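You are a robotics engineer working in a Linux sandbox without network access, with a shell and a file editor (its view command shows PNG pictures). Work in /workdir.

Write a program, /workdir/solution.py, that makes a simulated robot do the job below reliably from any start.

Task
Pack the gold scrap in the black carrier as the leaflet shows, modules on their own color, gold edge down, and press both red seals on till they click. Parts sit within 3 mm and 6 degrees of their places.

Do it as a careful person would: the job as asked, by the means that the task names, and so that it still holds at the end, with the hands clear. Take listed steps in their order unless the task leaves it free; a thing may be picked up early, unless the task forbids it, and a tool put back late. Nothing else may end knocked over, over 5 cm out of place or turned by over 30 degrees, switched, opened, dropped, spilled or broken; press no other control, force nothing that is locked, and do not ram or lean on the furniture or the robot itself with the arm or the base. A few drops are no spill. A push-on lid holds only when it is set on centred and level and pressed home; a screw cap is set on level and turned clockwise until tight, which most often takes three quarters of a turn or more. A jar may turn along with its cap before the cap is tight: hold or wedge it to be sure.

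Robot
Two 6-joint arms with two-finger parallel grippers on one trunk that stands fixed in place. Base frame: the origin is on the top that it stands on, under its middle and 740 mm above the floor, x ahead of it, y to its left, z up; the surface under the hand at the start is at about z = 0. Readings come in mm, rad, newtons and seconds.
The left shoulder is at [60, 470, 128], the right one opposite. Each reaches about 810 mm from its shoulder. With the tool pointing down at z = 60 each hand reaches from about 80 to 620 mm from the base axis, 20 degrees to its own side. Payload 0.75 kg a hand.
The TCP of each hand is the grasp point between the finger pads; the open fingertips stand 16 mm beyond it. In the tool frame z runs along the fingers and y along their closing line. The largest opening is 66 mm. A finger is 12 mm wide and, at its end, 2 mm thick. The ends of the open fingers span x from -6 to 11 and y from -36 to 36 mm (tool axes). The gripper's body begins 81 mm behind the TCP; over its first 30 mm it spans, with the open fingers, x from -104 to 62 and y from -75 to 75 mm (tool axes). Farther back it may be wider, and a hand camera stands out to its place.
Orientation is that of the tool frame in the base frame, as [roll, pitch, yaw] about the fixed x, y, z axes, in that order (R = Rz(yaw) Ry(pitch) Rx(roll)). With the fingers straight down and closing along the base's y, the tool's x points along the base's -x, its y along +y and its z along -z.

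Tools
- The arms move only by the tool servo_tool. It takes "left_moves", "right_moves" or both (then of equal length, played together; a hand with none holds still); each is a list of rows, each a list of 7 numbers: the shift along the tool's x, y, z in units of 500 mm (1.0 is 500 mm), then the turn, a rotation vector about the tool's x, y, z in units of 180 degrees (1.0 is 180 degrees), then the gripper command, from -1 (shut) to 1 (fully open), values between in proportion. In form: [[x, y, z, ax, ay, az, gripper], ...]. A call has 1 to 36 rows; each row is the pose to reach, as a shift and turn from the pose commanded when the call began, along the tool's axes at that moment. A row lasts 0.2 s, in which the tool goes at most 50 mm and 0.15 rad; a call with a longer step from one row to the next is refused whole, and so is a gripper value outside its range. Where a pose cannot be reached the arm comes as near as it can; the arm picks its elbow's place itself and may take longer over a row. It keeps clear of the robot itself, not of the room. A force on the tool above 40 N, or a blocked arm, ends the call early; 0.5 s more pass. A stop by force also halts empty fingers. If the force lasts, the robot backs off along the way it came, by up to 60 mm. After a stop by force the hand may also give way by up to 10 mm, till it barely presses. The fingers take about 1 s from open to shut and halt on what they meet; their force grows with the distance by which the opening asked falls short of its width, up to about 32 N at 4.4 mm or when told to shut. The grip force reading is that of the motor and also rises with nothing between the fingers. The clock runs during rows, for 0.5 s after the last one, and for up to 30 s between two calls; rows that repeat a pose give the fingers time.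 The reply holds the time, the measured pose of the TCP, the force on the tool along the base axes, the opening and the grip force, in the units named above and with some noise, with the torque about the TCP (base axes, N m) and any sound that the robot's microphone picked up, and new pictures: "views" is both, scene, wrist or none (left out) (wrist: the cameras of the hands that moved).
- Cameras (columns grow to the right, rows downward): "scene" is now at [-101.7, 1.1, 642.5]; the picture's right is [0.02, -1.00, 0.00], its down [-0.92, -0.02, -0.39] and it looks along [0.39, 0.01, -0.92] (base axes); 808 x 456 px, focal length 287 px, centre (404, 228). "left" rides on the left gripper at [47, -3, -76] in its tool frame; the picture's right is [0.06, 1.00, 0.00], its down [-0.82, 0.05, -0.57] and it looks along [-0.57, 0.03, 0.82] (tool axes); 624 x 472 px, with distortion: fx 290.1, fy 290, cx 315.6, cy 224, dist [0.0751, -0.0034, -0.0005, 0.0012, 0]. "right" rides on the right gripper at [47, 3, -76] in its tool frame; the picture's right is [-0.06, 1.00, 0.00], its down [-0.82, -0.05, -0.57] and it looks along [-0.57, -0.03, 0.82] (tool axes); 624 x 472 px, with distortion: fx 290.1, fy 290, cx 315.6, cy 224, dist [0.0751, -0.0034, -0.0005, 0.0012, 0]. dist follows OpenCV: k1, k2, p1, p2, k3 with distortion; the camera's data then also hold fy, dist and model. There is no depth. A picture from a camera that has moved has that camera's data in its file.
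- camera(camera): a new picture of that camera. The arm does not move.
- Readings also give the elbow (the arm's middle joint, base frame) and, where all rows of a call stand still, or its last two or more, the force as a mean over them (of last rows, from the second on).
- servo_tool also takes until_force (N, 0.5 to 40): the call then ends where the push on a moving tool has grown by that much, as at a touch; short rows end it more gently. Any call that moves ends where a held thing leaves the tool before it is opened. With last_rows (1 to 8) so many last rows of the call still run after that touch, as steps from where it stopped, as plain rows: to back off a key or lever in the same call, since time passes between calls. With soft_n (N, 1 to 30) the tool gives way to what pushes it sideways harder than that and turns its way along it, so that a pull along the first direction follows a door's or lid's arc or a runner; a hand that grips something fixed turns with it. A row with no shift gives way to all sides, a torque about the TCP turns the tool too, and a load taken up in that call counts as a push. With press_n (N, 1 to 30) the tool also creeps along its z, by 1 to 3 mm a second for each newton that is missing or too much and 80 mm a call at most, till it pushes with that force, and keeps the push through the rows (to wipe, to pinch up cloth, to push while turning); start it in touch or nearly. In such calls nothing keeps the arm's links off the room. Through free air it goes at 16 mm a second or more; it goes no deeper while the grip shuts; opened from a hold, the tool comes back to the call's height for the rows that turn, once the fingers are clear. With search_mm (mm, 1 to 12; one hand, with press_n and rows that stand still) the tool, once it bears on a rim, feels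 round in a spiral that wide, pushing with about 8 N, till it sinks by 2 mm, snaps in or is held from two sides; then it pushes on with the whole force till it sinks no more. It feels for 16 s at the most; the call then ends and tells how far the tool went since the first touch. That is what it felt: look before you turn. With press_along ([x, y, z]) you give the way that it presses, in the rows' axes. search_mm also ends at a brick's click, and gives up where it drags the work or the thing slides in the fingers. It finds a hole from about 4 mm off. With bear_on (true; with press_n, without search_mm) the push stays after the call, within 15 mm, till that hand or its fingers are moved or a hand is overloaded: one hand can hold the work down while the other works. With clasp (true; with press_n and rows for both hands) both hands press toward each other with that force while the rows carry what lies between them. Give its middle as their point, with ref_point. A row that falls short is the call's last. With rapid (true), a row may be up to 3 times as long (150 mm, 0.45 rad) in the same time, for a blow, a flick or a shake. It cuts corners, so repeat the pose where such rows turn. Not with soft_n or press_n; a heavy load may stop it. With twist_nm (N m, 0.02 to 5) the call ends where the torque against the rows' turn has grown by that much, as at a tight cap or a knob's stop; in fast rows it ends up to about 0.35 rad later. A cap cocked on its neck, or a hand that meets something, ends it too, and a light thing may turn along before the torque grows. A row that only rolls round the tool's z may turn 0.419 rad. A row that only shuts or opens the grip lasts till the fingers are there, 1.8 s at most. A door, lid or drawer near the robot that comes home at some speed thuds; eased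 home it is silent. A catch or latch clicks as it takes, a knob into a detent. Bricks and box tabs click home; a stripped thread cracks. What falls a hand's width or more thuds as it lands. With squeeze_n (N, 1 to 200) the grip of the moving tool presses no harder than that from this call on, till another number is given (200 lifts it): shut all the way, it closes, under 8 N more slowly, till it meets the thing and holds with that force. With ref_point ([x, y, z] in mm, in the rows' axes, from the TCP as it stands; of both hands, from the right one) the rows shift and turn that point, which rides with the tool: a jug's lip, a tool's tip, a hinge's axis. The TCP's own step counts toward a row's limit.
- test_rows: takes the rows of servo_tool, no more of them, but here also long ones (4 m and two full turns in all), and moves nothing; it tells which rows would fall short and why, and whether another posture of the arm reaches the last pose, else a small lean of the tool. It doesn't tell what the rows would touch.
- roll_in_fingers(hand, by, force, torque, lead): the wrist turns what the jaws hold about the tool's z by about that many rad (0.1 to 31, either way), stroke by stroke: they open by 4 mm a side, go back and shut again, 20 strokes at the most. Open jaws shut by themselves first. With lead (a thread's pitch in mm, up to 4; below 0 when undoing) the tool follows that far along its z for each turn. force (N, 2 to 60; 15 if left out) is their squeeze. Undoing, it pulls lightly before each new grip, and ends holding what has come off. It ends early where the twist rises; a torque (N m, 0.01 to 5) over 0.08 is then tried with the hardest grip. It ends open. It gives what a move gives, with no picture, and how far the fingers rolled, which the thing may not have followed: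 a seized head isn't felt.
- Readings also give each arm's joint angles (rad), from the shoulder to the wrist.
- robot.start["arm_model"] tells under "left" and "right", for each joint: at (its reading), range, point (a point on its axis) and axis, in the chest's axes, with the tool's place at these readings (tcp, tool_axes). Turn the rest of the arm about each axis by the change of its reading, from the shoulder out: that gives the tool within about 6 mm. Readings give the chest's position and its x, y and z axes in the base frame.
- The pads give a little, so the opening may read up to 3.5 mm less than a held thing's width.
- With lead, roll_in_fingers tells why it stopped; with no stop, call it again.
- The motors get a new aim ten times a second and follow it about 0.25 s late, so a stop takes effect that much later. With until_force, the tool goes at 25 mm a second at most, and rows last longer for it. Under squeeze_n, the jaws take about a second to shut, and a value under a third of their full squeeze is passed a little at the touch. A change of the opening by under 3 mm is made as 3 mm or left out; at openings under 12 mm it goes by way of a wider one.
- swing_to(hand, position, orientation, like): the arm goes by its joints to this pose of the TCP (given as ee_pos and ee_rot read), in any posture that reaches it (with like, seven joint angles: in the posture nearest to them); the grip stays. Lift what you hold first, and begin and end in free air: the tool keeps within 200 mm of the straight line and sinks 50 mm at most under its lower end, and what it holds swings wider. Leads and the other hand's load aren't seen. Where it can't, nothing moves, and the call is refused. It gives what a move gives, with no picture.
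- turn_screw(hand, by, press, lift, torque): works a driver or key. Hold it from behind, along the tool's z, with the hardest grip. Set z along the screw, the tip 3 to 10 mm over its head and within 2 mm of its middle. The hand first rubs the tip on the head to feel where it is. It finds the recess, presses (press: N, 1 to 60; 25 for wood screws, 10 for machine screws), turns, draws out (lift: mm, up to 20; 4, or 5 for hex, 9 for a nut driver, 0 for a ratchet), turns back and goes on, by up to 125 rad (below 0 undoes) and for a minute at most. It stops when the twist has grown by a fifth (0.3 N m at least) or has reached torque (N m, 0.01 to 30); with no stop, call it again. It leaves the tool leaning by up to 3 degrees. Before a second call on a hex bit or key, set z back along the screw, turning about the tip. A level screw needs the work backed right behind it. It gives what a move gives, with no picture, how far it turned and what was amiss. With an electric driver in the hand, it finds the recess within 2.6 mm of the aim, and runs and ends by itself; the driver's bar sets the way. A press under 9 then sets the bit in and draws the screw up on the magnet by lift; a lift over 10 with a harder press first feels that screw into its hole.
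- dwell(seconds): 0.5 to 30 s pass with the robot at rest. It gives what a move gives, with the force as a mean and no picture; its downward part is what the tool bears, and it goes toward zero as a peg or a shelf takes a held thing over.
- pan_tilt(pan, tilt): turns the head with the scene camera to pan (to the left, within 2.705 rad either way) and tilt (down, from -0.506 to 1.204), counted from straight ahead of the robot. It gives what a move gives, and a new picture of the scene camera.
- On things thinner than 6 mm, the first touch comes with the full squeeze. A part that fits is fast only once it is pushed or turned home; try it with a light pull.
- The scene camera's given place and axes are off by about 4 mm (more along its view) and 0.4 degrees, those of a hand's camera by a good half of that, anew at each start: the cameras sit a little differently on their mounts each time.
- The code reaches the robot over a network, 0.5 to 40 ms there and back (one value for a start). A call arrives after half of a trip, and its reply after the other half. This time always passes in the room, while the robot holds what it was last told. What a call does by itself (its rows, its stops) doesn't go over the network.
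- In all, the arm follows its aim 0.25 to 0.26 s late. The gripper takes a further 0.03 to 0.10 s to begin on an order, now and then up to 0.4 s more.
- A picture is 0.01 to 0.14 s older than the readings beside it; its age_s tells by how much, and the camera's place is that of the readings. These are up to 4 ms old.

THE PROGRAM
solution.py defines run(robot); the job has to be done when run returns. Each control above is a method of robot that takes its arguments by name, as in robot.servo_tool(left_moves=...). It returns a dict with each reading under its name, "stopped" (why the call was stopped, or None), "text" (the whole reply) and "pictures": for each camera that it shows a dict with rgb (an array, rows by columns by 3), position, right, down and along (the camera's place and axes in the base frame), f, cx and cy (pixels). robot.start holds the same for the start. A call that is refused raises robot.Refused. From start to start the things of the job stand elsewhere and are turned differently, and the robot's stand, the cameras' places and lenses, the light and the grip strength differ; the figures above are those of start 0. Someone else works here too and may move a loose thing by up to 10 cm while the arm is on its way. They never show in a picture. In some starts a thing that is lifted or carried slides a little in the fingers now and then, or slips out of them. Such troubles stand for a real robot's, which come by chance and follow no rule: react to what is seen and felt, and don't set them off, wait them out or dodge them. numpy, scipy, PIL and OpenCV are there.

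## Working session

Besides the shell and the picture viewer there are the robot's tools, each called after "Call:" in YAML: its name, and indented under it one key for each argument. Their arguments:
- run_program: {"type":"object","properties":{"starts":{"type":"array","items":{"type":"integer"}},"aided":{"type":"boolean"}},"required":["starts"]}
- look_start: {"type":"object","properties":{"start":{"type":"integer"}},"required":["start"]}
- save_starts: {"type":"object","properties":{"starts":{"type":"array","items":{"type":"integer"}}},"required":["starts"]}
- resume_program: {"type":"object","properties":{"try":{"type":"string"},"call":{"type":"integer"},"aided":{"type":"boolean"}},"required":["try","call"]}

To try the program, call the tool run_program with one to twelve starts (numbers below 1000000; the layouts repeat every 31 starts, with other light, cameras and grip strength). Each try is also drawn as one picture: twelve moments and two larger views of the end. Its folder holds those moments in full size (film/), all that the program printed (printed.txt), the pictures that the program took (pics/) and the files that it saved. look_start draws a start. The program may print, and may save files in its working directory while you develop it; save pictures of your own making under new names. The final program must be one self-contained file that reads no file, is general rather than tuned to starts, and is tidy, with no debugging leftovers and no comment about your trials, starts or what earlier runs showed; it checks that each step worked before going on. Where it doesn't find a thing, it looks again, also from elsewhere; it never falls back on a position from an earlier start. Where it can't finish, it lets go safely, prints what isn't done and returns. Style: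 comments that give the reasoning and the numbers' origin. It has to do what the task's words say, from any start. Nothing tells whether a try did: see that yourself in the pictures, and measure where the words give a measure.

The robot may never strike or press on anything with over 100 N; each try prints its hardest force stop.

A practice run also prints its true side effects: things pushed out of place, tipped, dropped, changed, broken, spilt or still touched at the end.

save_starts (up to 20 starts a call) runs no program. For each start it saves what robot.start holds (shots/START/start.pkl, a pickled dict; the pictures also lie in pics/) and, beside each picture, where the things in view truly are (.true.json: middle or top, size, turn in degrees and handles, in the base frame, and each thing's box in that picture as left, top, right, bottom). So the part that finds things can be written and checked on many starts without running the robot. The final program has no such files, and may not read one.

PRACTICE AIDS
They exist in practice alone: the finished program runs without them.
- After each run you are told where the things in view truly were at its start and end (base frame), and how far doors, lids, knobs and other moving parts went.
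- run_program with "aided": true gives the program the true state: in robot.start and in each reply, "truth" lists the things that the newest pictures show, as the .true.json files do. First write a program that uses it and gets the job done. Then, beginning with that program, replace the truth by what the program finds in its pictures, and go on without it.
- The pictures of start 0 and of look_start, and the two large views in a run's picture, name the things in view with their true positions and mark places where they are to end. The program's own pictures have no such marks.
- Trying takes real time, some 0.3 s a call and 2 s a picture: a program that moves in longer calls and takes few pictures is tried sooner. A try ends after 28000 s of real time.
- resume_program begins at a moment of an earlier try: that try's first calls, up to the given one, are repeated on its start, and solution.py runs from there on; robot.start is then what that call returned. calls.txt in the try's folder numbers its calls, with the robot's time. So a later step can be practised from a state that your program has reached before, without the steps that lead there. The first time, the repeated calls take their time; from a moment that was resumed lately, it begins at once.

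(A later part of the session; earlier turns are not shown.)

```bash
cd /workdir && cat src/s4_arms.py src/s5_cell.py
```

```text
# ----------------------------------------------------------------------------
# The arms
# ----------------------------------------------------------------------------
JOINT_ERROR = np.full(6, 0.025)     # readings are off by up to 6 degrees in all, anew at each start
PLAY = np.array([1.0, 1.0, 1.0, 0.004, 0.004, 0.004])       # flex and backlash, which vary with posture
MOUNT_ERROR = np.array([2, 2, 2, 0.003, 0.003, 0.003])
SAG = np.array([0, 0.012, 0.008, 0, 0, 0])                  # shoulder and elbow rest below their aim
# Friction lets each joint stop anywhere within some 4 to 10 mrad of its aim.  Swung out by
# more than twice that and brought back, it always comes from one side and stops repeatably.
SWING = np.array([0.018, 0, 0, 0.025, 0.025, 0.03])
SLACK = np.array([0.004, 0.016, 0.013, 0, 0, 0])            # how far an aim must go back to reverse a joint
ROW_SHIFT, ROW_TURN, ROWS = 40.0, 0.11, 18                  # well inside servo_tool's limits


class Trouble(Exception):
    """A step did not work; it may be tried again."""


class Collision(Trouble):
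    """An arm has run into something."""


@functools.lru_cache(16)
def gripper_balls(width):
    """The gripper as balls (x, y, z, radius) in the tool frame; the radii include some leeway."""
    balls = [(x, y, -93, 24) for x in (-16, 16) for y in range(-60, 61, 20)]                 # rail
    balls += [(48, 0, -81, 21)]                                                              # camera
    balls += [(x, y, z, 24) for x, z in ((-60, -130), (-96, -121)) for y in (-17, 17)]       # bracket
    balls += [(0, 0, z, 50) for z in (-135, -170, -205)]                                     # wrist
    for height in (0, 3, 6, 10, 14, 19, 25, 32, 40, 50, 62, 76):   # the fingers taper to their tips
        half, thick, radius = min(5 + 0.4 * height, 29), min(2 + 0.435 * height, 26), 0.03 * height
        balls += [(TIP[0] + x, side * (width / 2 + y), TIP[2] - height, radius) for side in (-1, 1)
                  for x in np.linspace(-half, half, 4 if height < 12 else 6) for y in (0, thick)]
    return np.array(balls, float)


def gripper_shape(width):
    """The gripper as boxes, for what it hides from the other hand's camera."""
    s = Shape()
    s.box(0, 0, 34, 76, -108, -78)
    s.box(0, 0, 45, 45, -200, -108)
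    for low, high in zip((0, 6, 13, 22, 35, 53), (6, 13, 22, 35, 53, 94)):
        half, thick = min(5 + 0.4 * high, 29), min(2 + 0.435 * high, 26)
        for side in (-1, 1):
            s.box(TIP[0], side * (width + thick - 1) / 2, half, (thick + 1) / 2, TIP[2] - high, TIP[2] - low)
    return s


def moved_balls(T, balls):
    return np.c_[apply(T, balls[:, :3]), balls[:, 3]]


def arm_balls(shoulder, q):
    """Upper arm and forearm, which are about 70 mm thick."""
    upper = shift(*shoulder) @ turn(2, q[0]) @ turn(1, q[1])
    elbow = apply(upper, UPPER_ARM)
    wrist = apply(upper @ shift(*UPPER_ARM) @ turn(1, q[2]), [0, 0, FOREARM])
    return np.c_[np.vstack([np.linspace(shoulder, elbow, 6)[3:], np.linspace(elbow, wrist, 6)[1:]]), np.full(8, 52)]


def strain(q):
    """How awkward a posture is: infinite beyond the joints' ranges, high with the arm stretched."""
    room = np.minimum(q - JOINT_MIN, JOINT_MAX - q)
    if room.min() < 0:
        return np.inf
    return (np.maximum(0, 1 - room / [0.2, 0.2, 0.6, 0.2, 0.2, 0.2]) ** 2) @ [2, 2, 6, 2, 2, 2]


class Arm:
    """One arm.  Poses are true ones; joint angles and aim are in terms of the readings."""

    def __init__(self, start, call, kalman, side):
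        self.call, self.kalman, self.side = call, kalman, side
        self.shoulder = np.add(start["chest position"], start["arm_model"][side]["point"][1])
        self.offsets, self.play, self.mount_error = kalman.add(JOINT_ERROR), kalman.add(PLAY), kalman.add(MOUNT_ERROR)
        self.q = None
        self.read(start)
        self.aim = forward(self.shoulder, self.q)
        self.mount = inv(self.aim) @ camera_pose(start["pictures"][side])
        self.fingers = Thing(kalman, "fingers", EYE, FIXED, self)
        self.opening, self.lead, self.held, self.grasp = OPEN, -SAG, None, None
        self.parked = self.calibrated = False

    def read(self, reply):
        rot = Rotation.from_euler("xyz", reply[self.side + "_ee_rot"]).as_matrix()
        self.locate(pose(rot, reply[self.side + "_ee_pos"]))
        self.width, self.reply = reply[self.side + "_width"], reply
        self.shape = gripper_shape(self.width)

    def locate(self, reading):
        q = inverse(self.shoulder, reading)
        if self.q is not None:
            self.kalman.forget(self.play, PLAY, 0.99 * np.exp(-norm(q - self.q) / 0.5))
        self.q = q

    def world(self, x=None):
        x = self.kalman.x if x is None else x
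        return nudged(forward(self.shoulder, self.q + x[self.offsets]), x[self.play])

    def unknowns(self):
        return np.r_[self.offsets, self.play]

    def camera_mount(self, x=None):
        return self.mount @ nudged(EYE, (self.kalman.x if x is None else x)[self.mount_error])

    def joints(self, T):
        """What the joints read with the tool truly at T."""
        return inverse(self.shoulder, nudged(T, -self.kalman.x[self.play])) - self.kalman.x[self.offsets]

    def balls(self, q, gripper):
        true = q + self.kalman.x[self.offsets]
        return np.vstack([moved_balls(forward(self.shoulder, true), gripper), arm_balls(self.shoulder, true)])

    def work_space(self, T):
        """The room that the arm takes up as it works at T and above."""
        return np.vstack([self.balls(self.joints(raised(T, height)), gripper_balls(OPEN)) for height in (0, 45, 90)])

    def send(self, aims, **options):
        """One servo_tool call through these aims; returns what was amiss, if anything."""
        steps = [inv(self.aim) @ T for T in aims]
        rows = [[*(D[:3, 3] / 500), *(rotvec(D) / np.pi), 2 * self.opening / OPEN - 1] for D in steps]
        self.call("servo_tool", **{self.side + "_moves": np.array(rows).tolist()}, **options)
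        self.aim, self.parked = aims[-1], False
        if self.reply["stopped"] or "press_n" in options:       # the robot then holds the place where it stands
            self.aim = forward(self.shoulder, self.q)
        return self.reply["stopped"] or "".join(re.findall(".* leant on .*", self.reply["text"]))

    def follow(self, path, **options):
        """Move through these joint readings, in as many rows as it takes."""
        q, aims = inverse(self.shoulder, self.aim), []
        for goal in path:
            goal = np.clip(goal + self.lead, JOINT_MIN - 0.03, JOINT_MAX + 0.03)
            ends = [forward(self.shoulder, p) for p in np.linspace(q, goal, 5)]
            steps = np.array([gap(a, b) for a, b in zip(ends, ends[1:])])
            count = int(4 * max(norm(steps[:, :3]).max() / ROW_SHIFT, norm(steps[:, 3:]).max() / ROW_TURN)) + 1
            aims += [forward(self.shoulder, p) for p in np.linspace(q, goal, count + 1)[1:]]
            q = goal
        for i in range(0, len(aims), ROWS):
            stopped = self.send(aims[i:i + ROWS], **options)
            if stopped:
                raise (Trouble if "left the tool" in stopped else Collision)(f"the {self.side} arm was stopped: {stopped}")

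    def glide(self, start, goal, step=3.0):
        """The joint path along a straight line, in rows of step mm."""
        d = gap(goal, start)
        count = int(np.ceil(max(norm(d[:3]), 100 * norm(d[3:])) / step - 1e-6))
        return [self.joints(nudged(start, d * (i + 1) / count)) for i in range(count)]

    def grip(self, opening):
        self.opening = min(opening, OPEN)
        self.send([self.aim])

    def approach(self, T, away, onward=()):
        """Back off from T, swing every joint to one side, come in slowly and go on along a joint path."""
        far, near = self.joints(shift(*(40 * away)) @ T), shift(*(12 * away)) @ T
        back = [self.joints(shift(*(18 * away)) @ T)] if norm(gap(self.world(), T)[:3]) < 15 else []
        self.follow(back + [far, far + SWING, far + SWING, far, self.joints(near), self.joints(near)]
                    + self.glide(near, T) + list(onward))

    def learn(self, T, gain):
        """Where the joints stop short of T this time, they will the next: lead them by as much."""
        self.lead = self.lead + gain * np.clip(self.joints(T) - self.q, -0.02, 0.02)

    def back_off(self, away, distance):
        """Leave in a straight line the way it came, taking up the joints' slack at once."""
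        path = self.glide(self.world(), shift(*(distance * away)) @ self.world(), 10)
        slack = SLACK * np.clip((path[1] - self.q) / 0.01, -1, 1)
        self.follow([q + slack for q in path])

    def press_down(self, force):
        """Press straight down for 2.4 s: the soft arm needs two to build up the force."""
        self.send([self.aim] * 12, press_n=force, press_along=(self.world()[:3, :3].T @ -UP).tolist())

    def joint_readings(self, q):
        """All seven joints as the robot counts them: the third is fixed, the left arm is mirrored."""
        sign = -1 if self.side == "left" else 1
        return [sign * q[0], q[1], 0.0, q[2], sign * q[3], q[4], sign * q[5]]

    def park_pose(self):
        """Above the arm's own base, where it hides nothing on the table from the scene camera."""
        side = np.sign(self.shoulder[1])
        return shift(self.shoulder[0], self.shoulder[1], 260) @ turn(2, 0.3 * side) @ shift(190) @ DOWN

    def swing(self, T):
        angles = Rotation.from_matrix(T[:3, :3]).as_euler("xyz")
        self.call("swing_to", hand=self.side, position=T[:3, 3].tolist(), orientation=angles.tolist(),
                  like=np.array(self.joint_readings(inverse(self.shoulder, T))).tolist())
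        self.aim = forward(self.shoulder, self.q) if self.reply["stopped"] else T


class Obstacles:
    """The table, the things' boxes and the robot's own parts."""

    def __init__(self, placed_boxes, balls=np.zeros((0, 4))):
        self.balls = balls
        self.rot = np.concatenate([np.tile(T[:3, :3], (len(boxes), 1, 1)) for T, boxes in placed_boxes])
        self.middle = np.vstack([apply(T, boxes[:, :3]) for T, boxes in placed_boxes])
        self.half = np.vstack([boxes[:, 3:] for _, boxes in placed_boxes])

    def clearance(self, balls, enough=20.0):
        points, radii = balls[:, :3], balls[:, 3]
        least = min(enough, (points[:, 2] - radii).min())
        reach = np.einsum("nij,nj->ni", abs(self.rot), self.half) + enough
        near = (abs(points[:, None] - self.middle) < reach + radii[:, None, None]).all(2)
        i, n = near.nonzero()
        if len(i):
            out = abs(np.einsum("kij,ki->kj", self.rot[n], points[i] - self.middle[n])) - self.half[n]
            least = min(least, (norm(np.maximum(out, 0)) + np.minimum(out.max(1), 0) - radii[i]).min())
        if len(self.balls):
            least = min(least, ball_clearance(balls, self.balls))
        return least


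def ball_clearance(a, b):
    return (cdist(a[:, :3], b[:, :3]) - a[:, 3:] - b[:, 3]).min()


# ----------------------------------------------------------------------------
# The work cell: what is where, and how to move among it
# ----------------------------------------------------------------------------
HEAD_ERROR = np.array([4, 4, 6, 0.008, 0.008, 0.008])       # 4 mm and 0.4 degrees, as specified
HEAD_TILT = 1.15                                            # shows the table from the trunk to its far edge
STANDING = np.array([2, 2, 0.2, 0.008, 0.008, 0.02])         # a module can lean in its slot


class Cell:
    def __init__(self, robot):
        self.robot, self.kalman = robot, Filter()
        self.arms = [Arm(robot.start, self.call, self.kalman, side) for side in ("left", "right")]
        self.head_error = self.kalman.add(HEAD_ERROR)
        self.view_errors = [self.kalman.add(PLAY) for _ in range(5)]    # of the pictures of one hunt
        self.things, self.carrier, self.clicked = [], None, False
        stand = Shape()
        for half, top in ((54, 45), (40, 110), (32, 700)):      # the trunk: foot, joint and post
            stand.box(0, 0, half, half, 0, top)
        for arm in self.arms:
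            stand.box(*arm.shoulder[:2], 100, 100, 0, 25)
            stand.box(*arm.shoulder[:2], 60, 60, 0, 170)
        self.fixtures = [(EYE, stand.boxes)]

    def call(self, control, **arguments):
        """Use one of the robot's controls.  Both arms are read each time: an idle one creeps by millimetres."""
        try:
            reply = getattr(self.robot, control)(**arguments)
        except self.robot.Refused as refusal:
            raise Trouble(f"the robot refuses: {refusal}") from refusal
        for arm in self.arms:
            arm.read(reply)
        for sound in re.findall("snap|click|pop", " ".join(re.findall("heard.*", reply["text"]))):
            self.clicked = sound != "pop"       # a seal pops as it is pulled off
        return reply

    def other(self, arm):
        return self.arms[arm is self.arms[0]]

    def all(self, kind):
        return [t for t in self.things if t.kind == kind]

    def obstacles(self, without=(), beside=None):
        """Everything that is not in a hand; beside an arm, the other arm and its load as well."""
        placed = [(t.world(), t.shape.boxes) for t in self.things
                  if t not in without and (beside is None or t is not beside.held) and (t is self.carrier or not t.lost)]
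        if beside is None:
            return Obstacles(self.fixtures + placed)
        other = self.other(beside)
        return Obstacles(self.fixtures + placed, other.balls(other.q, gripper_balls(other.width)))

    # -- moving ---------------------------------------------------------------
    def make_room(self, arm, T):
        """Send the other arm away if it is idle and stands near where this one is to work."""
        other = self.other(arm)
        if not other.held and ball_clearance(arm.work_space(T), other.balls(other.q, gripper_balls(OPEN))) < 15:
            self.park(other)

    def way(self, arm, T):
        """The plainest way to T that keeps clear of everything: (mm to spare, joint path)."""
        gripper = gripper_balls(max(arm.width, arm.opening))
        if arm.held:
            load = apply(arm.held.local(), arm.held.shape.surface(arm.held.shape.extent / 14 + 3))
            gripper = np.vstack([gripper, np.c_[load, np.zeros(len(load))]])
        obstacles, start, goal = self.obstacles(beside=arm), arm.world(), arm.joints(T)

        def clearance(q):
            return obstacles.clearance(arm.balls(q, gripper))

        # Things may have been moved since they were seen, so a long way is at least as high as any of them.
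        levels = (0 if norm(gap(T, start)[:3]) < 80 else 125, 170, 240)
        fold, stretch = np.array([0, -0.3, 0.2, 0, 0.1, 0]), np.array([0, 0.4, -0.7, 0, 0.3, 0])
        random, best = np.random.default_rng(0), (-np.inf, None)
        detours = list(itertools.product(levels, [0.5], (0 * fold, fold, stretch, 2 * fold, 2 * stretch)))
< truncated lines 291-308 >
... > 1e-3])
            if spare >= 0:
                break
        return best

    def travel(self, arm, T, yielding=False):
        other = self.other(arm)
        spare, path = self.way(arm, T)
        if spare < 0 and not (yielding or other.parked or other.held and other.world()[2, 3] < 150):
            with contextlib.suppress(Trouble):
                self.park(other, yielding=True)
            spare, path = self.way(arm, T)
        if spare < -12:
            raise Trouble(f"the {arm.side} arm has no free way")
        arm.follow(path + path[-1:] * 2)        # the last two rows let the arm come to rest

    def park(self, arm, yielding=False):
        if not arm.parked:
            self.travel(arm, arm.park_pose(), yielding)
            arm.swing(arm.park_pose())      # an absolute pose, so the aim is known exactly again
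            arm.parked = True

    # -- looking --------------------------------------------------------------
    def look(self, arm):
        picture = self.robot.camera(camera=arm.side)["pictures"][arm.side]
        arm.locate(camera_pose(picture) @ inv(arm.mount))
        view = View(picture, lambda x=None: arm.world(x) @ arm.camera_mount(x),
                    np.r_[arm.unknowns(), arm.mount_error], [self.other(arm)])
        if not arm.calibrated and arm.width > OPEN - 1:
            fit = Fit(self.kalman, view, arm.fingers, [])
            if fit.share > 0.6:
                self.kalman.accept(fit)
        view.mask_fingers(arm.camera_mount(), max(arm.width, 0))
        return view

    def overview(self, pan=0.0):
        """A picture from the head, with the hands out of the way."""
        for arm in self.arms:
            self.park(arm)
        picture = self.call("pan_tilt", pan=pan, tilt=HEAD_TILT)["pictures"]["scene"]
        given = camera_pose(picture)
        return View(picture, lambda x=None: given @ nudged(EYE, (self.kalman.x if x is None else x)[self.head_error]),
                    self.head_error)

    def viewpoint(self, point, distances, arms, cost, busy=None):
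        """The cheapest (arm, pose) with the point in sight above the fingers; None if there is none."""
        options, gripper = [], gripper_balls(OPEN)
        obstacles, screens = self.obstacles(), self.obstacles(without=[arm.held for arm in self.arms])
        for arm, distance in itertools.product(arms, distances):
            sight = shift(0.3 * distance - 47, 0, 76 - 0.95 * distance)     # 17 degrees off the tool's axis
            for heading, lean in itertools.product(np.arange(0, 360, 20) * DEG, np.array([0, 15, 30, 45]) * DEG):
                T = shift(*point) @ turn(2, heading) @ DOWN @ turn(1, -lean) @ sight
                q = arm.joints(T)
                options.append((strain(q) + 0.3 * norm(q - arm.q) + arm.parked + cost(T @ arm.mount), arm, T))
        for _, arm, T in sorted((o for o in options if o[0] < np.inf), key=lambda option: option[0]):
            balls, ray = arm.balls(arm.joints(T), gripper), np.linspace(apply(T, arm.mount[:3, 3]), point, 30)[:-8]
            if (obstacles.clearance(balls) >= 15 and screens.clearance(np.c_[ray, np.zeros(22)]) > 0
                    and (busy is None or ball_clearance(balls, busy) >= 20)):
                return arm, T
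        return None

    def look_at(self, point, distance, arms=None, unlike=(), slant=0.0):
        """A picture of the point from about slant off the upright, and well away from these earlier camera poses."""
        def cost(camera):
            ray = unit(camera[:3, 3] - point)
            apart = np.array([norm(unit(P[:3, 3] - point) - ray) for P in unlike])
            if (apart < 0.35).any() or any(norm(rotvec(inv(P) @ camera)) < 0.7 for P in unlike):
                return np.inf
            return 2 * abs(np.arccos(ray[2]) - slant) + 4 * slant * np.exp(-2 * apart ** 2).sum()

        found = self.viewpoint(point, [distance], arms or [arm for arm in self.arms if not arm.held], cost)
        if not found:
            raise Trouble("no hand camera can get a view of the place")
        arm, T = found
        if not self.other(arm).held:
            self.park(self.other(arm))
        arm.opening = OPEN
        self.travel(arm, T)
        return self.look(arm)

    def track(self, view, thing, doubt=PUSHED, enough=0.5, guess=None):
        """Refine a thing that may have moved by doubt: whether it was seen, or None if it is out of sight."""
        fit = Fit(self.kalman, view, thing, self.things)
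        seen = fit.share > min(enough, 0.45)    # shadows swallow edges, and chance does not put them where expected
        if fit.share < 0.9 and doubt is not None:
            loosened, moved = self.refit(view, thing, doubt, guess)
            if moved.evidence > fit.evidence + 0.15 * abs(fit.evidence) + 0.4 and moved.share > enough:
                self.kalman.P, fit, seen = loosened.P, moved, True
        if seen:
            self.kalman.accept(fit)
        return None if fit.expected < 12 else seen

    def refit(self, view, thing, doubt, guess):
        """The filter and the fit on the assumption that the thing has moved by about doubt."""
        loosened, aliases = Filter(self.kalman), []
        loosened.loosen(thing.block, doubt)
        if thing.kind in MODULES:
            facing = abs(unit(view.world()[:3, 3] - thing.centre()) @ thing.world()[:3, 1]) > 0.5
            if facing or not isinstance(thing.parent, Arm):     # edge on, the fingers hide a held one's end
                loosened.loosen(thing.block, np.r_[12 * thing.local()[:3, 0], 0, 0, 0][None])
            if facing:      # the row of packages also fits when it is shifted by one or two
                aliases = [shift(k * PITCH) for k in (-2, -1, 1, 2)]
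        fits = [Fit(loosened, view, thing, self.things, guess)]
        T = view.world() @ fits[0].relative(fits[0].x)
        fits += [Fit(loosened, view, thing, self.things, T @ alias) for alias in aliases]
        return loosened, max(fits, key=lambda fit: fit.evidence - fit.surprise / 10)

    def known(self, besides):
        return [t for t in self.things if besides not in (t, t.parent) and not t.lost]

    def candidates(self, view, thing):
        """Rough poses at which the thing may stand upright in a picture from the head."""
        shape, height = thing.shape, PEDESTAL_TOP * (thing.kind in CHIP_HALF)
        if thing in self.things and shape.extent > 100:     # moved by 10 cm at most
            yield align(view, shape, flattened(thing.world()), 125, 45)[1]
        reach, tried = max(8, 0.55 * shape.blob), []
        for seed in seeds(view, shape, height + shape.anchor[2], self.known(thing)):
            if len(tried) < 8 and all(norm(seed - earlier) > 0.7 * reach for earlier in tried):
                tried.append(seed)
                yield align(view, shape, shift(*(seed - shape.anchor)), reach, shape.period / 2)[1]

    def detect(self, view, thing, enough=0.55):
        """Seek an upright thing of this kind that is not yet accounted for, and place the thing there."""
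        others = self.known(thing)
        twins = [t for t in others if t.shape.colour == thing.shape.colour]
        taken = Obstacles(self.fixtures + [(t.world(), t.shape.boxes) for t in others])
        best, before, eye = (enough, None), (thing.base, thing.parent), view.world()[:3, 3]
        doubt = LEVEL if thing.kind in CHIP_HALF else RESTING
        for T in self.candidates(view.without([(t.world(), t.shape.boxes[0]) for t in twins]), thing):
            trial = Filter(self.kalman)
            trial.forget(thing.block, doubt)
            thing.base, thing.parent = T, None
            fit = Fit(trial, view, thing, self.things)
            centre, X = thing.centre(fit.x), fit.relative(fit.x)
            twin = any(norm(np.cross(t.centre() - eye, unit(centre - eye))) < t.shape.boxes[0, 3:5].min() + 6 for t in twins)
            load = [(X @ t.local(), t.shape.boxes) for t in self.things if t.parent is thing]
            whole = len(view.outline(thing.shape, X, load, masked=False)[0])
            merit = min(fit.share, fit.hits / (0.6 * whole + 3))        # most of it must show
            if merit > best[0] and not twin and taken.clearance(np.array([[*centre[:2], max(centre[2], 1), 0]])) > 0.5:
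                best = (merit, T)
            if best[0] > 0.85:
                break
        thing.base, thing.parent = before
        if best[1] is None:
            return False
        thing.put(best[1], doubt)
        self.kalman.accept(Fit(self.kalman, view, thing, self.things))
        return True

    def seen_from_head(self, thing, near):
        return any(self.detect(self.overview(pan), thing) for pan in (0, 0.35 * np.sign(near[1] + 1e-6)))

    def views_round(self, spot, distance):
        """Pictures from above and then from all sides, which stay valid when the arm moves on.  A new aim may be sent."""
        cameras = []
        for block in self.view_errors:
            view = self.look_at(spot(), distance, unlike=cameras, slant=0.7 * bool(cameras))
            if self.carrier and not self.carrier.lost:      # it tells where the camera really is
                self.track(view, self.carrier, PUSHED, 0.6)
            cameras.append(view.world())
            self.kalman.forget(block, PLAY)
            view.world = lambda x=None, T=cameras[-1], block=block: nudged(T, (self.kalman.x if x is None else x)[block])
            view.unknowns, view.hands = block, []
            yield view

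    def hunt(self, thing, spot, hopeful):
        """Seek the thing round a spot; unless hopeful, only if the first picture shows some of its colour there."""
        hunt, last = Hunt(thing, self.known(thing), spot), thing.world()

        def aim():
            return spot if hunt.densest() is None or thing.shape.extent > 100 else hunt.densest()

        with contextlib.suppress(Trouble):      # some spots are out of the cameras' reach
            for count, view in enumerate(self.views_round(aim, 210 + thing.shape.extent / 2), 1):
                hunt.add(view)
                if not hopeful and hunt.densest() is None:
                    break
                if count >= 3 and hunt.conclude(self.kalman, last):
                    return True
        return False

    def spots(self, thing, near):
        """(spot, hopeful): where it was last, then where the head suspects it, then outward over the whole table."""
        if thing.kind == "lid" and self.seen_from_head(thing, near):    # it has no colour to guide a hunt
            yield thing.centre() * (1, 1, 0), True
        yield near, True
        for seed in seeds(self.overview(), thing.shape, 10, self.known(thing))[:4]:
            yield seed, False
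        grid = [np.array([x, y, 0.0]) for x in (110, 310, 510) for y in range(-500, 501, 200)]
        yield from ((spot, False) for spot in sorted(grid, key=lambda spot: norm(spot - near)))

    def find(self, thing, near):
        """Find a thing anew.  The carrier can only slide, and the head sees it well enough."""
        near = np.r_[near[:2], 15]
        if not (self.seen_from_head(thing, near) if thing.kind == "carrier" else
                any(self.hunt(thing, *spot) for spot in self.spots(thing, near))):
            raise Trouble(f"the {thing.kind} is nowhere to be seen")
        thing.lost = False
        if thing not in self.things:
            self.things.append(thing)

    # -- the first survey -----------------------------------------------------
    def survey_table(self):
        view, missing = self.overview(), []
        for kind, count in {"carrier": 1, "leaflet": 1, "rack": 1, "lid": 1, "bar": 1, "seal": 2, "large chip": 2}.items():
            for _ in range(count - len(self.all(kind))):
                thing = Thing(self.kalman, kind, EYE)
                found = self.detect(view, thing, 0.45)
                (self.things if found else missing).append(thing)
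        for thing in missing:
            if thing.kind != "leaflet":
                self.find(thing, TABLE_MIDDLE)
            elif self.seen_from_head(thing, TABLE_MIDDLE):      # it matters only as an obstacle
                self.things.append(thing)
        self.carrier = self.all("carrier")[0]

    def calibrate(self, arm):
        """Two views of the carrier tell most of what this arm's readings are off by."""
        seen = []
        for radius in (60, 20, 20, 20):
            view = self.look_at(self.carrier.world()[:3, 3], 300, [arm], seen)
            guess = align(view, self.carrier.shape, self.carrier.world(), radius, 10)[1]
            if self.track(view, self.carrier, PUSHED, 0.7, guess):
                seen.append(view.world())
            else:
                self.find(self.carrier, self.carrier.world()[:3, 3])
            if len(seen) == 2:
                arm.calibrated = True
                return
        raise Trouble(f"the {arm.side} camera does not see the carrier")

    def survey_rack(self):
        rack, seen = self.all("rack")[0], []
        for _ in range(3):
            view = self.look_at(rack.world()[:3, 3], 220, unlike=seen)
            seen.append(view.world())
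            self.track(view, rack, PUSHED, 0.3)
            for y in RACK_Y:
                T = rack.world() @ shift(0, y, RACK_FLOOR)
                if all(norm(t.world()[:3, 3] - T[:3, 3]) > 12 for t in self.things if t.kind in MODULES):
                    score, T, kind = max(((*align(view, SHAPES[kind], T, 8, 3), kind) for kind in MODULES),
                                         key=lambda option: option[0])
                    T = T @ shift(-(inv(rack.world()) @ T)[0, 3])       # it stands in the rack's middle
                    module = Thing(self.kalman, kind, T, STANDING)
                    if score > 0.25 and self.track(view, module, STANDING, 0.25):
                        self.things.append(module)
            if all(len(self.all(kind)) == 3 for kind in MODULES):
                break
        for kind in MODULES:    # one that is not in the rack is looked for when its turn comes
            for _ in range(3 - len(self.all(kind))):
                self.things.append(Thing(self.kalman, kind, rack.world()))
                self.things[-1].lost = True
        self.things.remove(rack)
        self.fixtures.append((rack.world(), rack.shape.boxes))

    def survey_chips(self):
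        """The head sees the small chips poorly, but they wait among the large ones."""
        for chip in self.all("large chip"):
            self.track(self.look_at(chip.centre(), 200), chip)
        while len(self.all("small chip")) < 2:
            self.find(Thing(self.kalman, "small chip", EYE), np.mean([t.centre() for t in self.all("large chip")], 0))
        for kind in CHIP_HALF:      # the foam blocks stay when the chips have left
            self.fixtures += [(shift(*t.world()[:2, 3]), np.array([[0, 0, 2, 40, 45, 2], [0, 0, 8, 11, 11, 7.5]]))
                              for t in self.all(kind)]
```

```bash
cd /workdir && cat src/s6_plan.py
```

```text
# ----------------------------------------------------------------------------
# Choosing arms and grasps
# ----------------------------------------------------------------------------
HOVER = 60.0                        # this far above a grasp or a seat, a load clears the carrier's posts
LEANS = np.arange(-50, 51, 10) * DEG       # the steepest serve only to turn a fallen thing over


class Grasp:
    """A pinch: the tool's pose in the thing's frame, and the opening before and after."""

    def __init__(self, tips, facing, lean, width, opening, cost=0.0, places=True):
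        # Leaning lowers one corner of the 10 mm wide tips, so they are raised by as much.
        self.T = shift(*tips) @ facing @ shift(z=-5 * abs(np.sin(lean))) @ turn(1, lean) @ shift(*-TIP)
        self.width, self.opening, self.cost = width, opening, cost + (lean / (25 * DEG)) ** 2
        self.places = places and abs(lean) < 45 * DEG       # whether the thing can be seated from this grasp
        self.on_rim = width < 5     # a module then shows its own hand's camera too little to be tracked


def side_grasps(places_x, depths, height):
    """For a long thing that has fallen on its side: across its height, to be passed to the other hand."""
    return [Grasp((x, side * depth, height / 2), turn(0, side * np.pi / 2) @ turn(2, half) @ DOWN, lean,
                  height, height + play, depths[0] - depth + 12 - play, places=False)
            for x, depth, side, half, lean, play
            in itertools.product(places_x, depths, (-1, 1), (0, np.pi), LEANS[1::2], (12, 7))]


@functools.lru_cache(None)
def grasps(kind):
    quarters, over = [turn(2, k * np.pi / 2) @ DOWN for k in range(4)], turn(0, np.pi)
    if kind in MODULES:
        # On the bare strip under the top edge, and off the middle: there the fingers miss the
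        # posts, and the camera can see the near end.  Neighbours stand 20 mm apart.
        return [Grasp((x, 0, MODULE_HEIGHT - 11), facing, lean, 3.0, 16, (abs(x) - 32) / 30, x * facing[0, 0] > 0)
                for x, facing, lean in itertools.product((-54, -44, -32, 32, 44, 54), quarters[::2], LEANS[1:-1])
                ] + side_grasps((-55, -30, 0, 30, 55), (3, 1, -1), MODULE_HEIGHT)
    if kind in CHIP_HALF:           # as deep as whatever the chip lies on allows; from below if it is upside down
        width = 2 * CHIP_HALF[kind]
        return [Grasp((0, 0, z), side @ facing, lean, width, width + play, cost + 11 - play, side is EYE)
                for z, side, cost in ((1.2, EYE, 0), (3.5, EYE, 3.5), (6.5, over, 0))
                for facing, lean, play in itertools.product(quarters, LEANS, (11, 6))]
    if kind == "seal":
        return [Grasp((0, 0, z), side @ turn(2, k * np.pi / 8) @ DOWN, lean, 2 * SEAL_RADIUS, 32, 0, side is EYE)
                for z, side in ((7.5, EYE), (9.5, over)) for k in range(16) for lean in LEANS]
    if kind == "bar":               # it is the same upside down
        return ([Grasp((x, 0, 4), facing, lean, 15.8, 34, abs(x) / 8) for x in (0, -40, 40) for facing in quarters[::2]
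                 for lean in LEANS] + side_grasps((-50, 50), (4,), BAR_HEIGHT))
    return [Grasp((0, 0, LID_TOP + 3), facing, lean, 18, 34) for facing in quarters[::2] for lean in LEANS]


def turned_copies(kind, T):
    """All the poses in which a thing looks the same as in T."""
    count = min(16, 360 // SHAPES[kind].period)
    return [T @ turn(2, 2 * np.pi * k / count) for k in range(count)]


def reach_cost(arm, T):
    return max(strain(arm.joints(T)), strain(arm.joints(raised(T, HOVER))))


def cheapest(options, extra, patience=20000):
    """The best of (cost, ...) options once a slow extra cost is added; None if all are infinite."""
    best = (np.inf, None)
    for option in sorted(options, key=lambda option: option[0])[:patience]:
        if option[0] >= best[0]:
            break
        cost = option[0] + extra(*option[1:])
        if cost < best[0]:
            best = (cost, *option[1:])
    return best if best[0] < np.inf else None


class Planner:
    """Ways to bring one thing from where it is to one of its goals."""

    def __init__(self, cell, thing):
        self.cell, self.thing, self.grasps = cell, thing, grasps(thing.kind)
        self.obstacles = cell.obstacles(without=[thing])
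        self.holds = [(0, arm, arm.grasp) for arm in cell.arms if arm.held is thing] or self.stances(thing.world())

    def crowding(self, arm, T, grasp):
        """What it costs that the hand comes close to other things as it holds the thing in pose T.

        The models err on the safe side, so a slight overlap is a last resort rather than ruled out.
        """
        q = arm.joints(T @ grasp.T)
        wide, shut = (self.obstacles.clearance(arm.balls(q, gripper_balls(w))) for w in (grasp.opening, grasp.width))
        overlap = max(0.3 - wide, -shut)
        return np.inf if overlap > 3 else 3 * max(0, 1 - wide / 6) ** 2 + (overlap > 0) * (25 + 5 * overlap)

    def stances(self, T):
        """(cost, arm, grasp) for each way to get at the thing in pose T, from no more than 60 degrees aside."""
        options = [(reach_cost(arm, T @ g.T) + g.cost + 0.3 * arm.parked, arm, g)
                   for g in self.grasps if (T @ g.T)[2, 2] < -0.5 for arm in self.cell.arms]
        options = [(cost + self.crowding(arm, T, g), arm, g) for cost, arm, g in options if cost < np.inf]
        return [option for option in options if option[0] < np.inf]

    def direct(self, holds, goals):
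        """(cost, arm, grasp, goal): the arm that picks the thing up also sets it down."""
        options = [(cost + reach_cost(arm, goal @ g.T), arm, g, goal) for cost, arm, g in holds if g.places for goal in goals]
        return cheapest(options, lambda arm, g, goal: self.crowding(arm, goal, g))

    def free_spots(self):
        """Places on the table with room round the thing, those easiest for both arms first."""
        outline = self.thing.shape.surface(10)
        outline = np.c_[outline[:, :2], np.full(len(outline), 30), np.full(len(outline), 28)]
        low = outline - (0, 0, 27, 28)
        spots = [shift(x, y) @ turn(2, a) for x in range(100, 460, 20) for y in range(-500, 501, 20)
                 for a in (0, np.pi / 2)]
        spots = [T for T in spots if self.obstacles.clearance(moved_balls(T, outline)) > 0
                 and self.obstacles.clearance(moved_balls(T, low * (1.5, 1.5, 1, 1))) > 2]
        return sorted(spots, key=lambda T: max(norm(T[:3, 3] - arm.shoulder) for arm in self.cell.arms))[::3]

    def relay(self, goals):
        """(cost, arm, grasp, spot): set it down on a free spot from which either arm can go on."""
        options = []
        for spot in self.free_spots()[:30]:
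            first = self.direct(self.holds, turned_copies(self.thing.kind, spot))
            second = first and self.direct(self.stances(spot), goals)
            if second:
                options.append((first[0] + second[0], *first[1:]))
            if len(options) == 6:
                break
        return min(options, key=lambda option: option[0], default=None)

    def resting(self):
        """(cost, arm, grasp, pose): onto a free spot, as nearly upright as a lean of the tool can turn the thing."""
        options, spots, surface = [], self.free_spots()[:24:2], self.thing.shape.surface(20)
        for (cost, arm, grasp), lean in itertools.product(self.holds, LEANS):
            T = pose((DOWN @ turn(1, lean) @ inv(grasp.T))[:3, :3])
            T = shift(*-apply(T, self.thing.shape.boxes[0, :3])) @ T
            T = raised(T, -apply(T, surface)[:, 2].min())
            cost += 20 * np.arccos(np.clip(T[2, 2], -1, 1)) + apply(T, self.thing.shape.boxes[0, :3])[2] / 3
            options.append((cost, arm, grasp, T))

        def place(arm, grasp, T):
            # A long thing must lie along its spot; the others may face any way.
            headings = np.arange(0, 360, 180 if self.thing.shape.period > 90 else 30) * DEG
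            poses = [spot @ turn(2, heading) @ T for spot in spots for heading in headings]
            return cheapest([(reach_cost(arm, P @ grasp.T), P) for P in poses], lambda P: self.crowding(arm, P, grasp))
        best = cheapest(options, lambda *option: (place(*option) or [np.inf])[0], 200)
        return best and (*best[:3], place(*best[1:])[1])

    def handover(self, goals):
        """(cost, giver, grasp, meeting pose, taker's grasp): pass the thing from hand to hand."""
        takes = [take for goal in goals for take in self.stances(goal) if take[2].places]
        # A taker that does not reach the goal can at least pass it back into a good grasp.
        takes += [(15 + g.cost, arm, g) for arm in self.cell.arms for g in self.grasps if g.places]

        @functools.lru_cache(None)
        def hand(grasp):
            return moved_balls(grasp.T, gripper_balls(grasp.opening))

        options = [(a + b, giver, give, take) for a, giver, give in sorted(self.holds, key=lambda hold: hold[0])[:80]
                   for b, taker, take in takes if taker is not giver and ball_clearance(hand(give), hand(take)) >= 14]
        best = cheapest(options, lambda *option: (self.meeting(*option) or [np.inf])[0], 500)
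        return best and (*best[:3], self.meeting(*best[1:])[1], best[3])

    @functools.lru_cache(None)
    def meeting(self, giver, give, take):
        """(cost, pose of the thing) at which both hands can hold it at ease, low over the table."""
        taker, options = self.cell.other(giver), []
        up = -unit(give.T[:3, 2] + take.T[:3, 2])
        level = pose(Rotation.align_vectors([[0, 0, 1]], [up])[0].as_matrix())
        for x, y, heading in itertools.product((190, 250, 310), (-60, 0, 60), np.arange(0, 360, 20) * DEG):
            T = shift(x, y, 85) @ turn(2, heading) @ level
            options.append((strain(giver.joints(raised(T @ give.T, 30))) + strain(taker.joints(raised(T @ take.T, 50))), T))

        def extra(T):
            a, b = (arm.balls(arm.joints(T @ g.T), gripper_balls(g.opening)) for arm, g in ((giver, give), (taker, take)))
            return 0 if min(ball_clearance(a, b), self.obstacles.clearance(np.vstack([a, b]))) >= 14 else np.inf
        return cheapest(options, extra)
```

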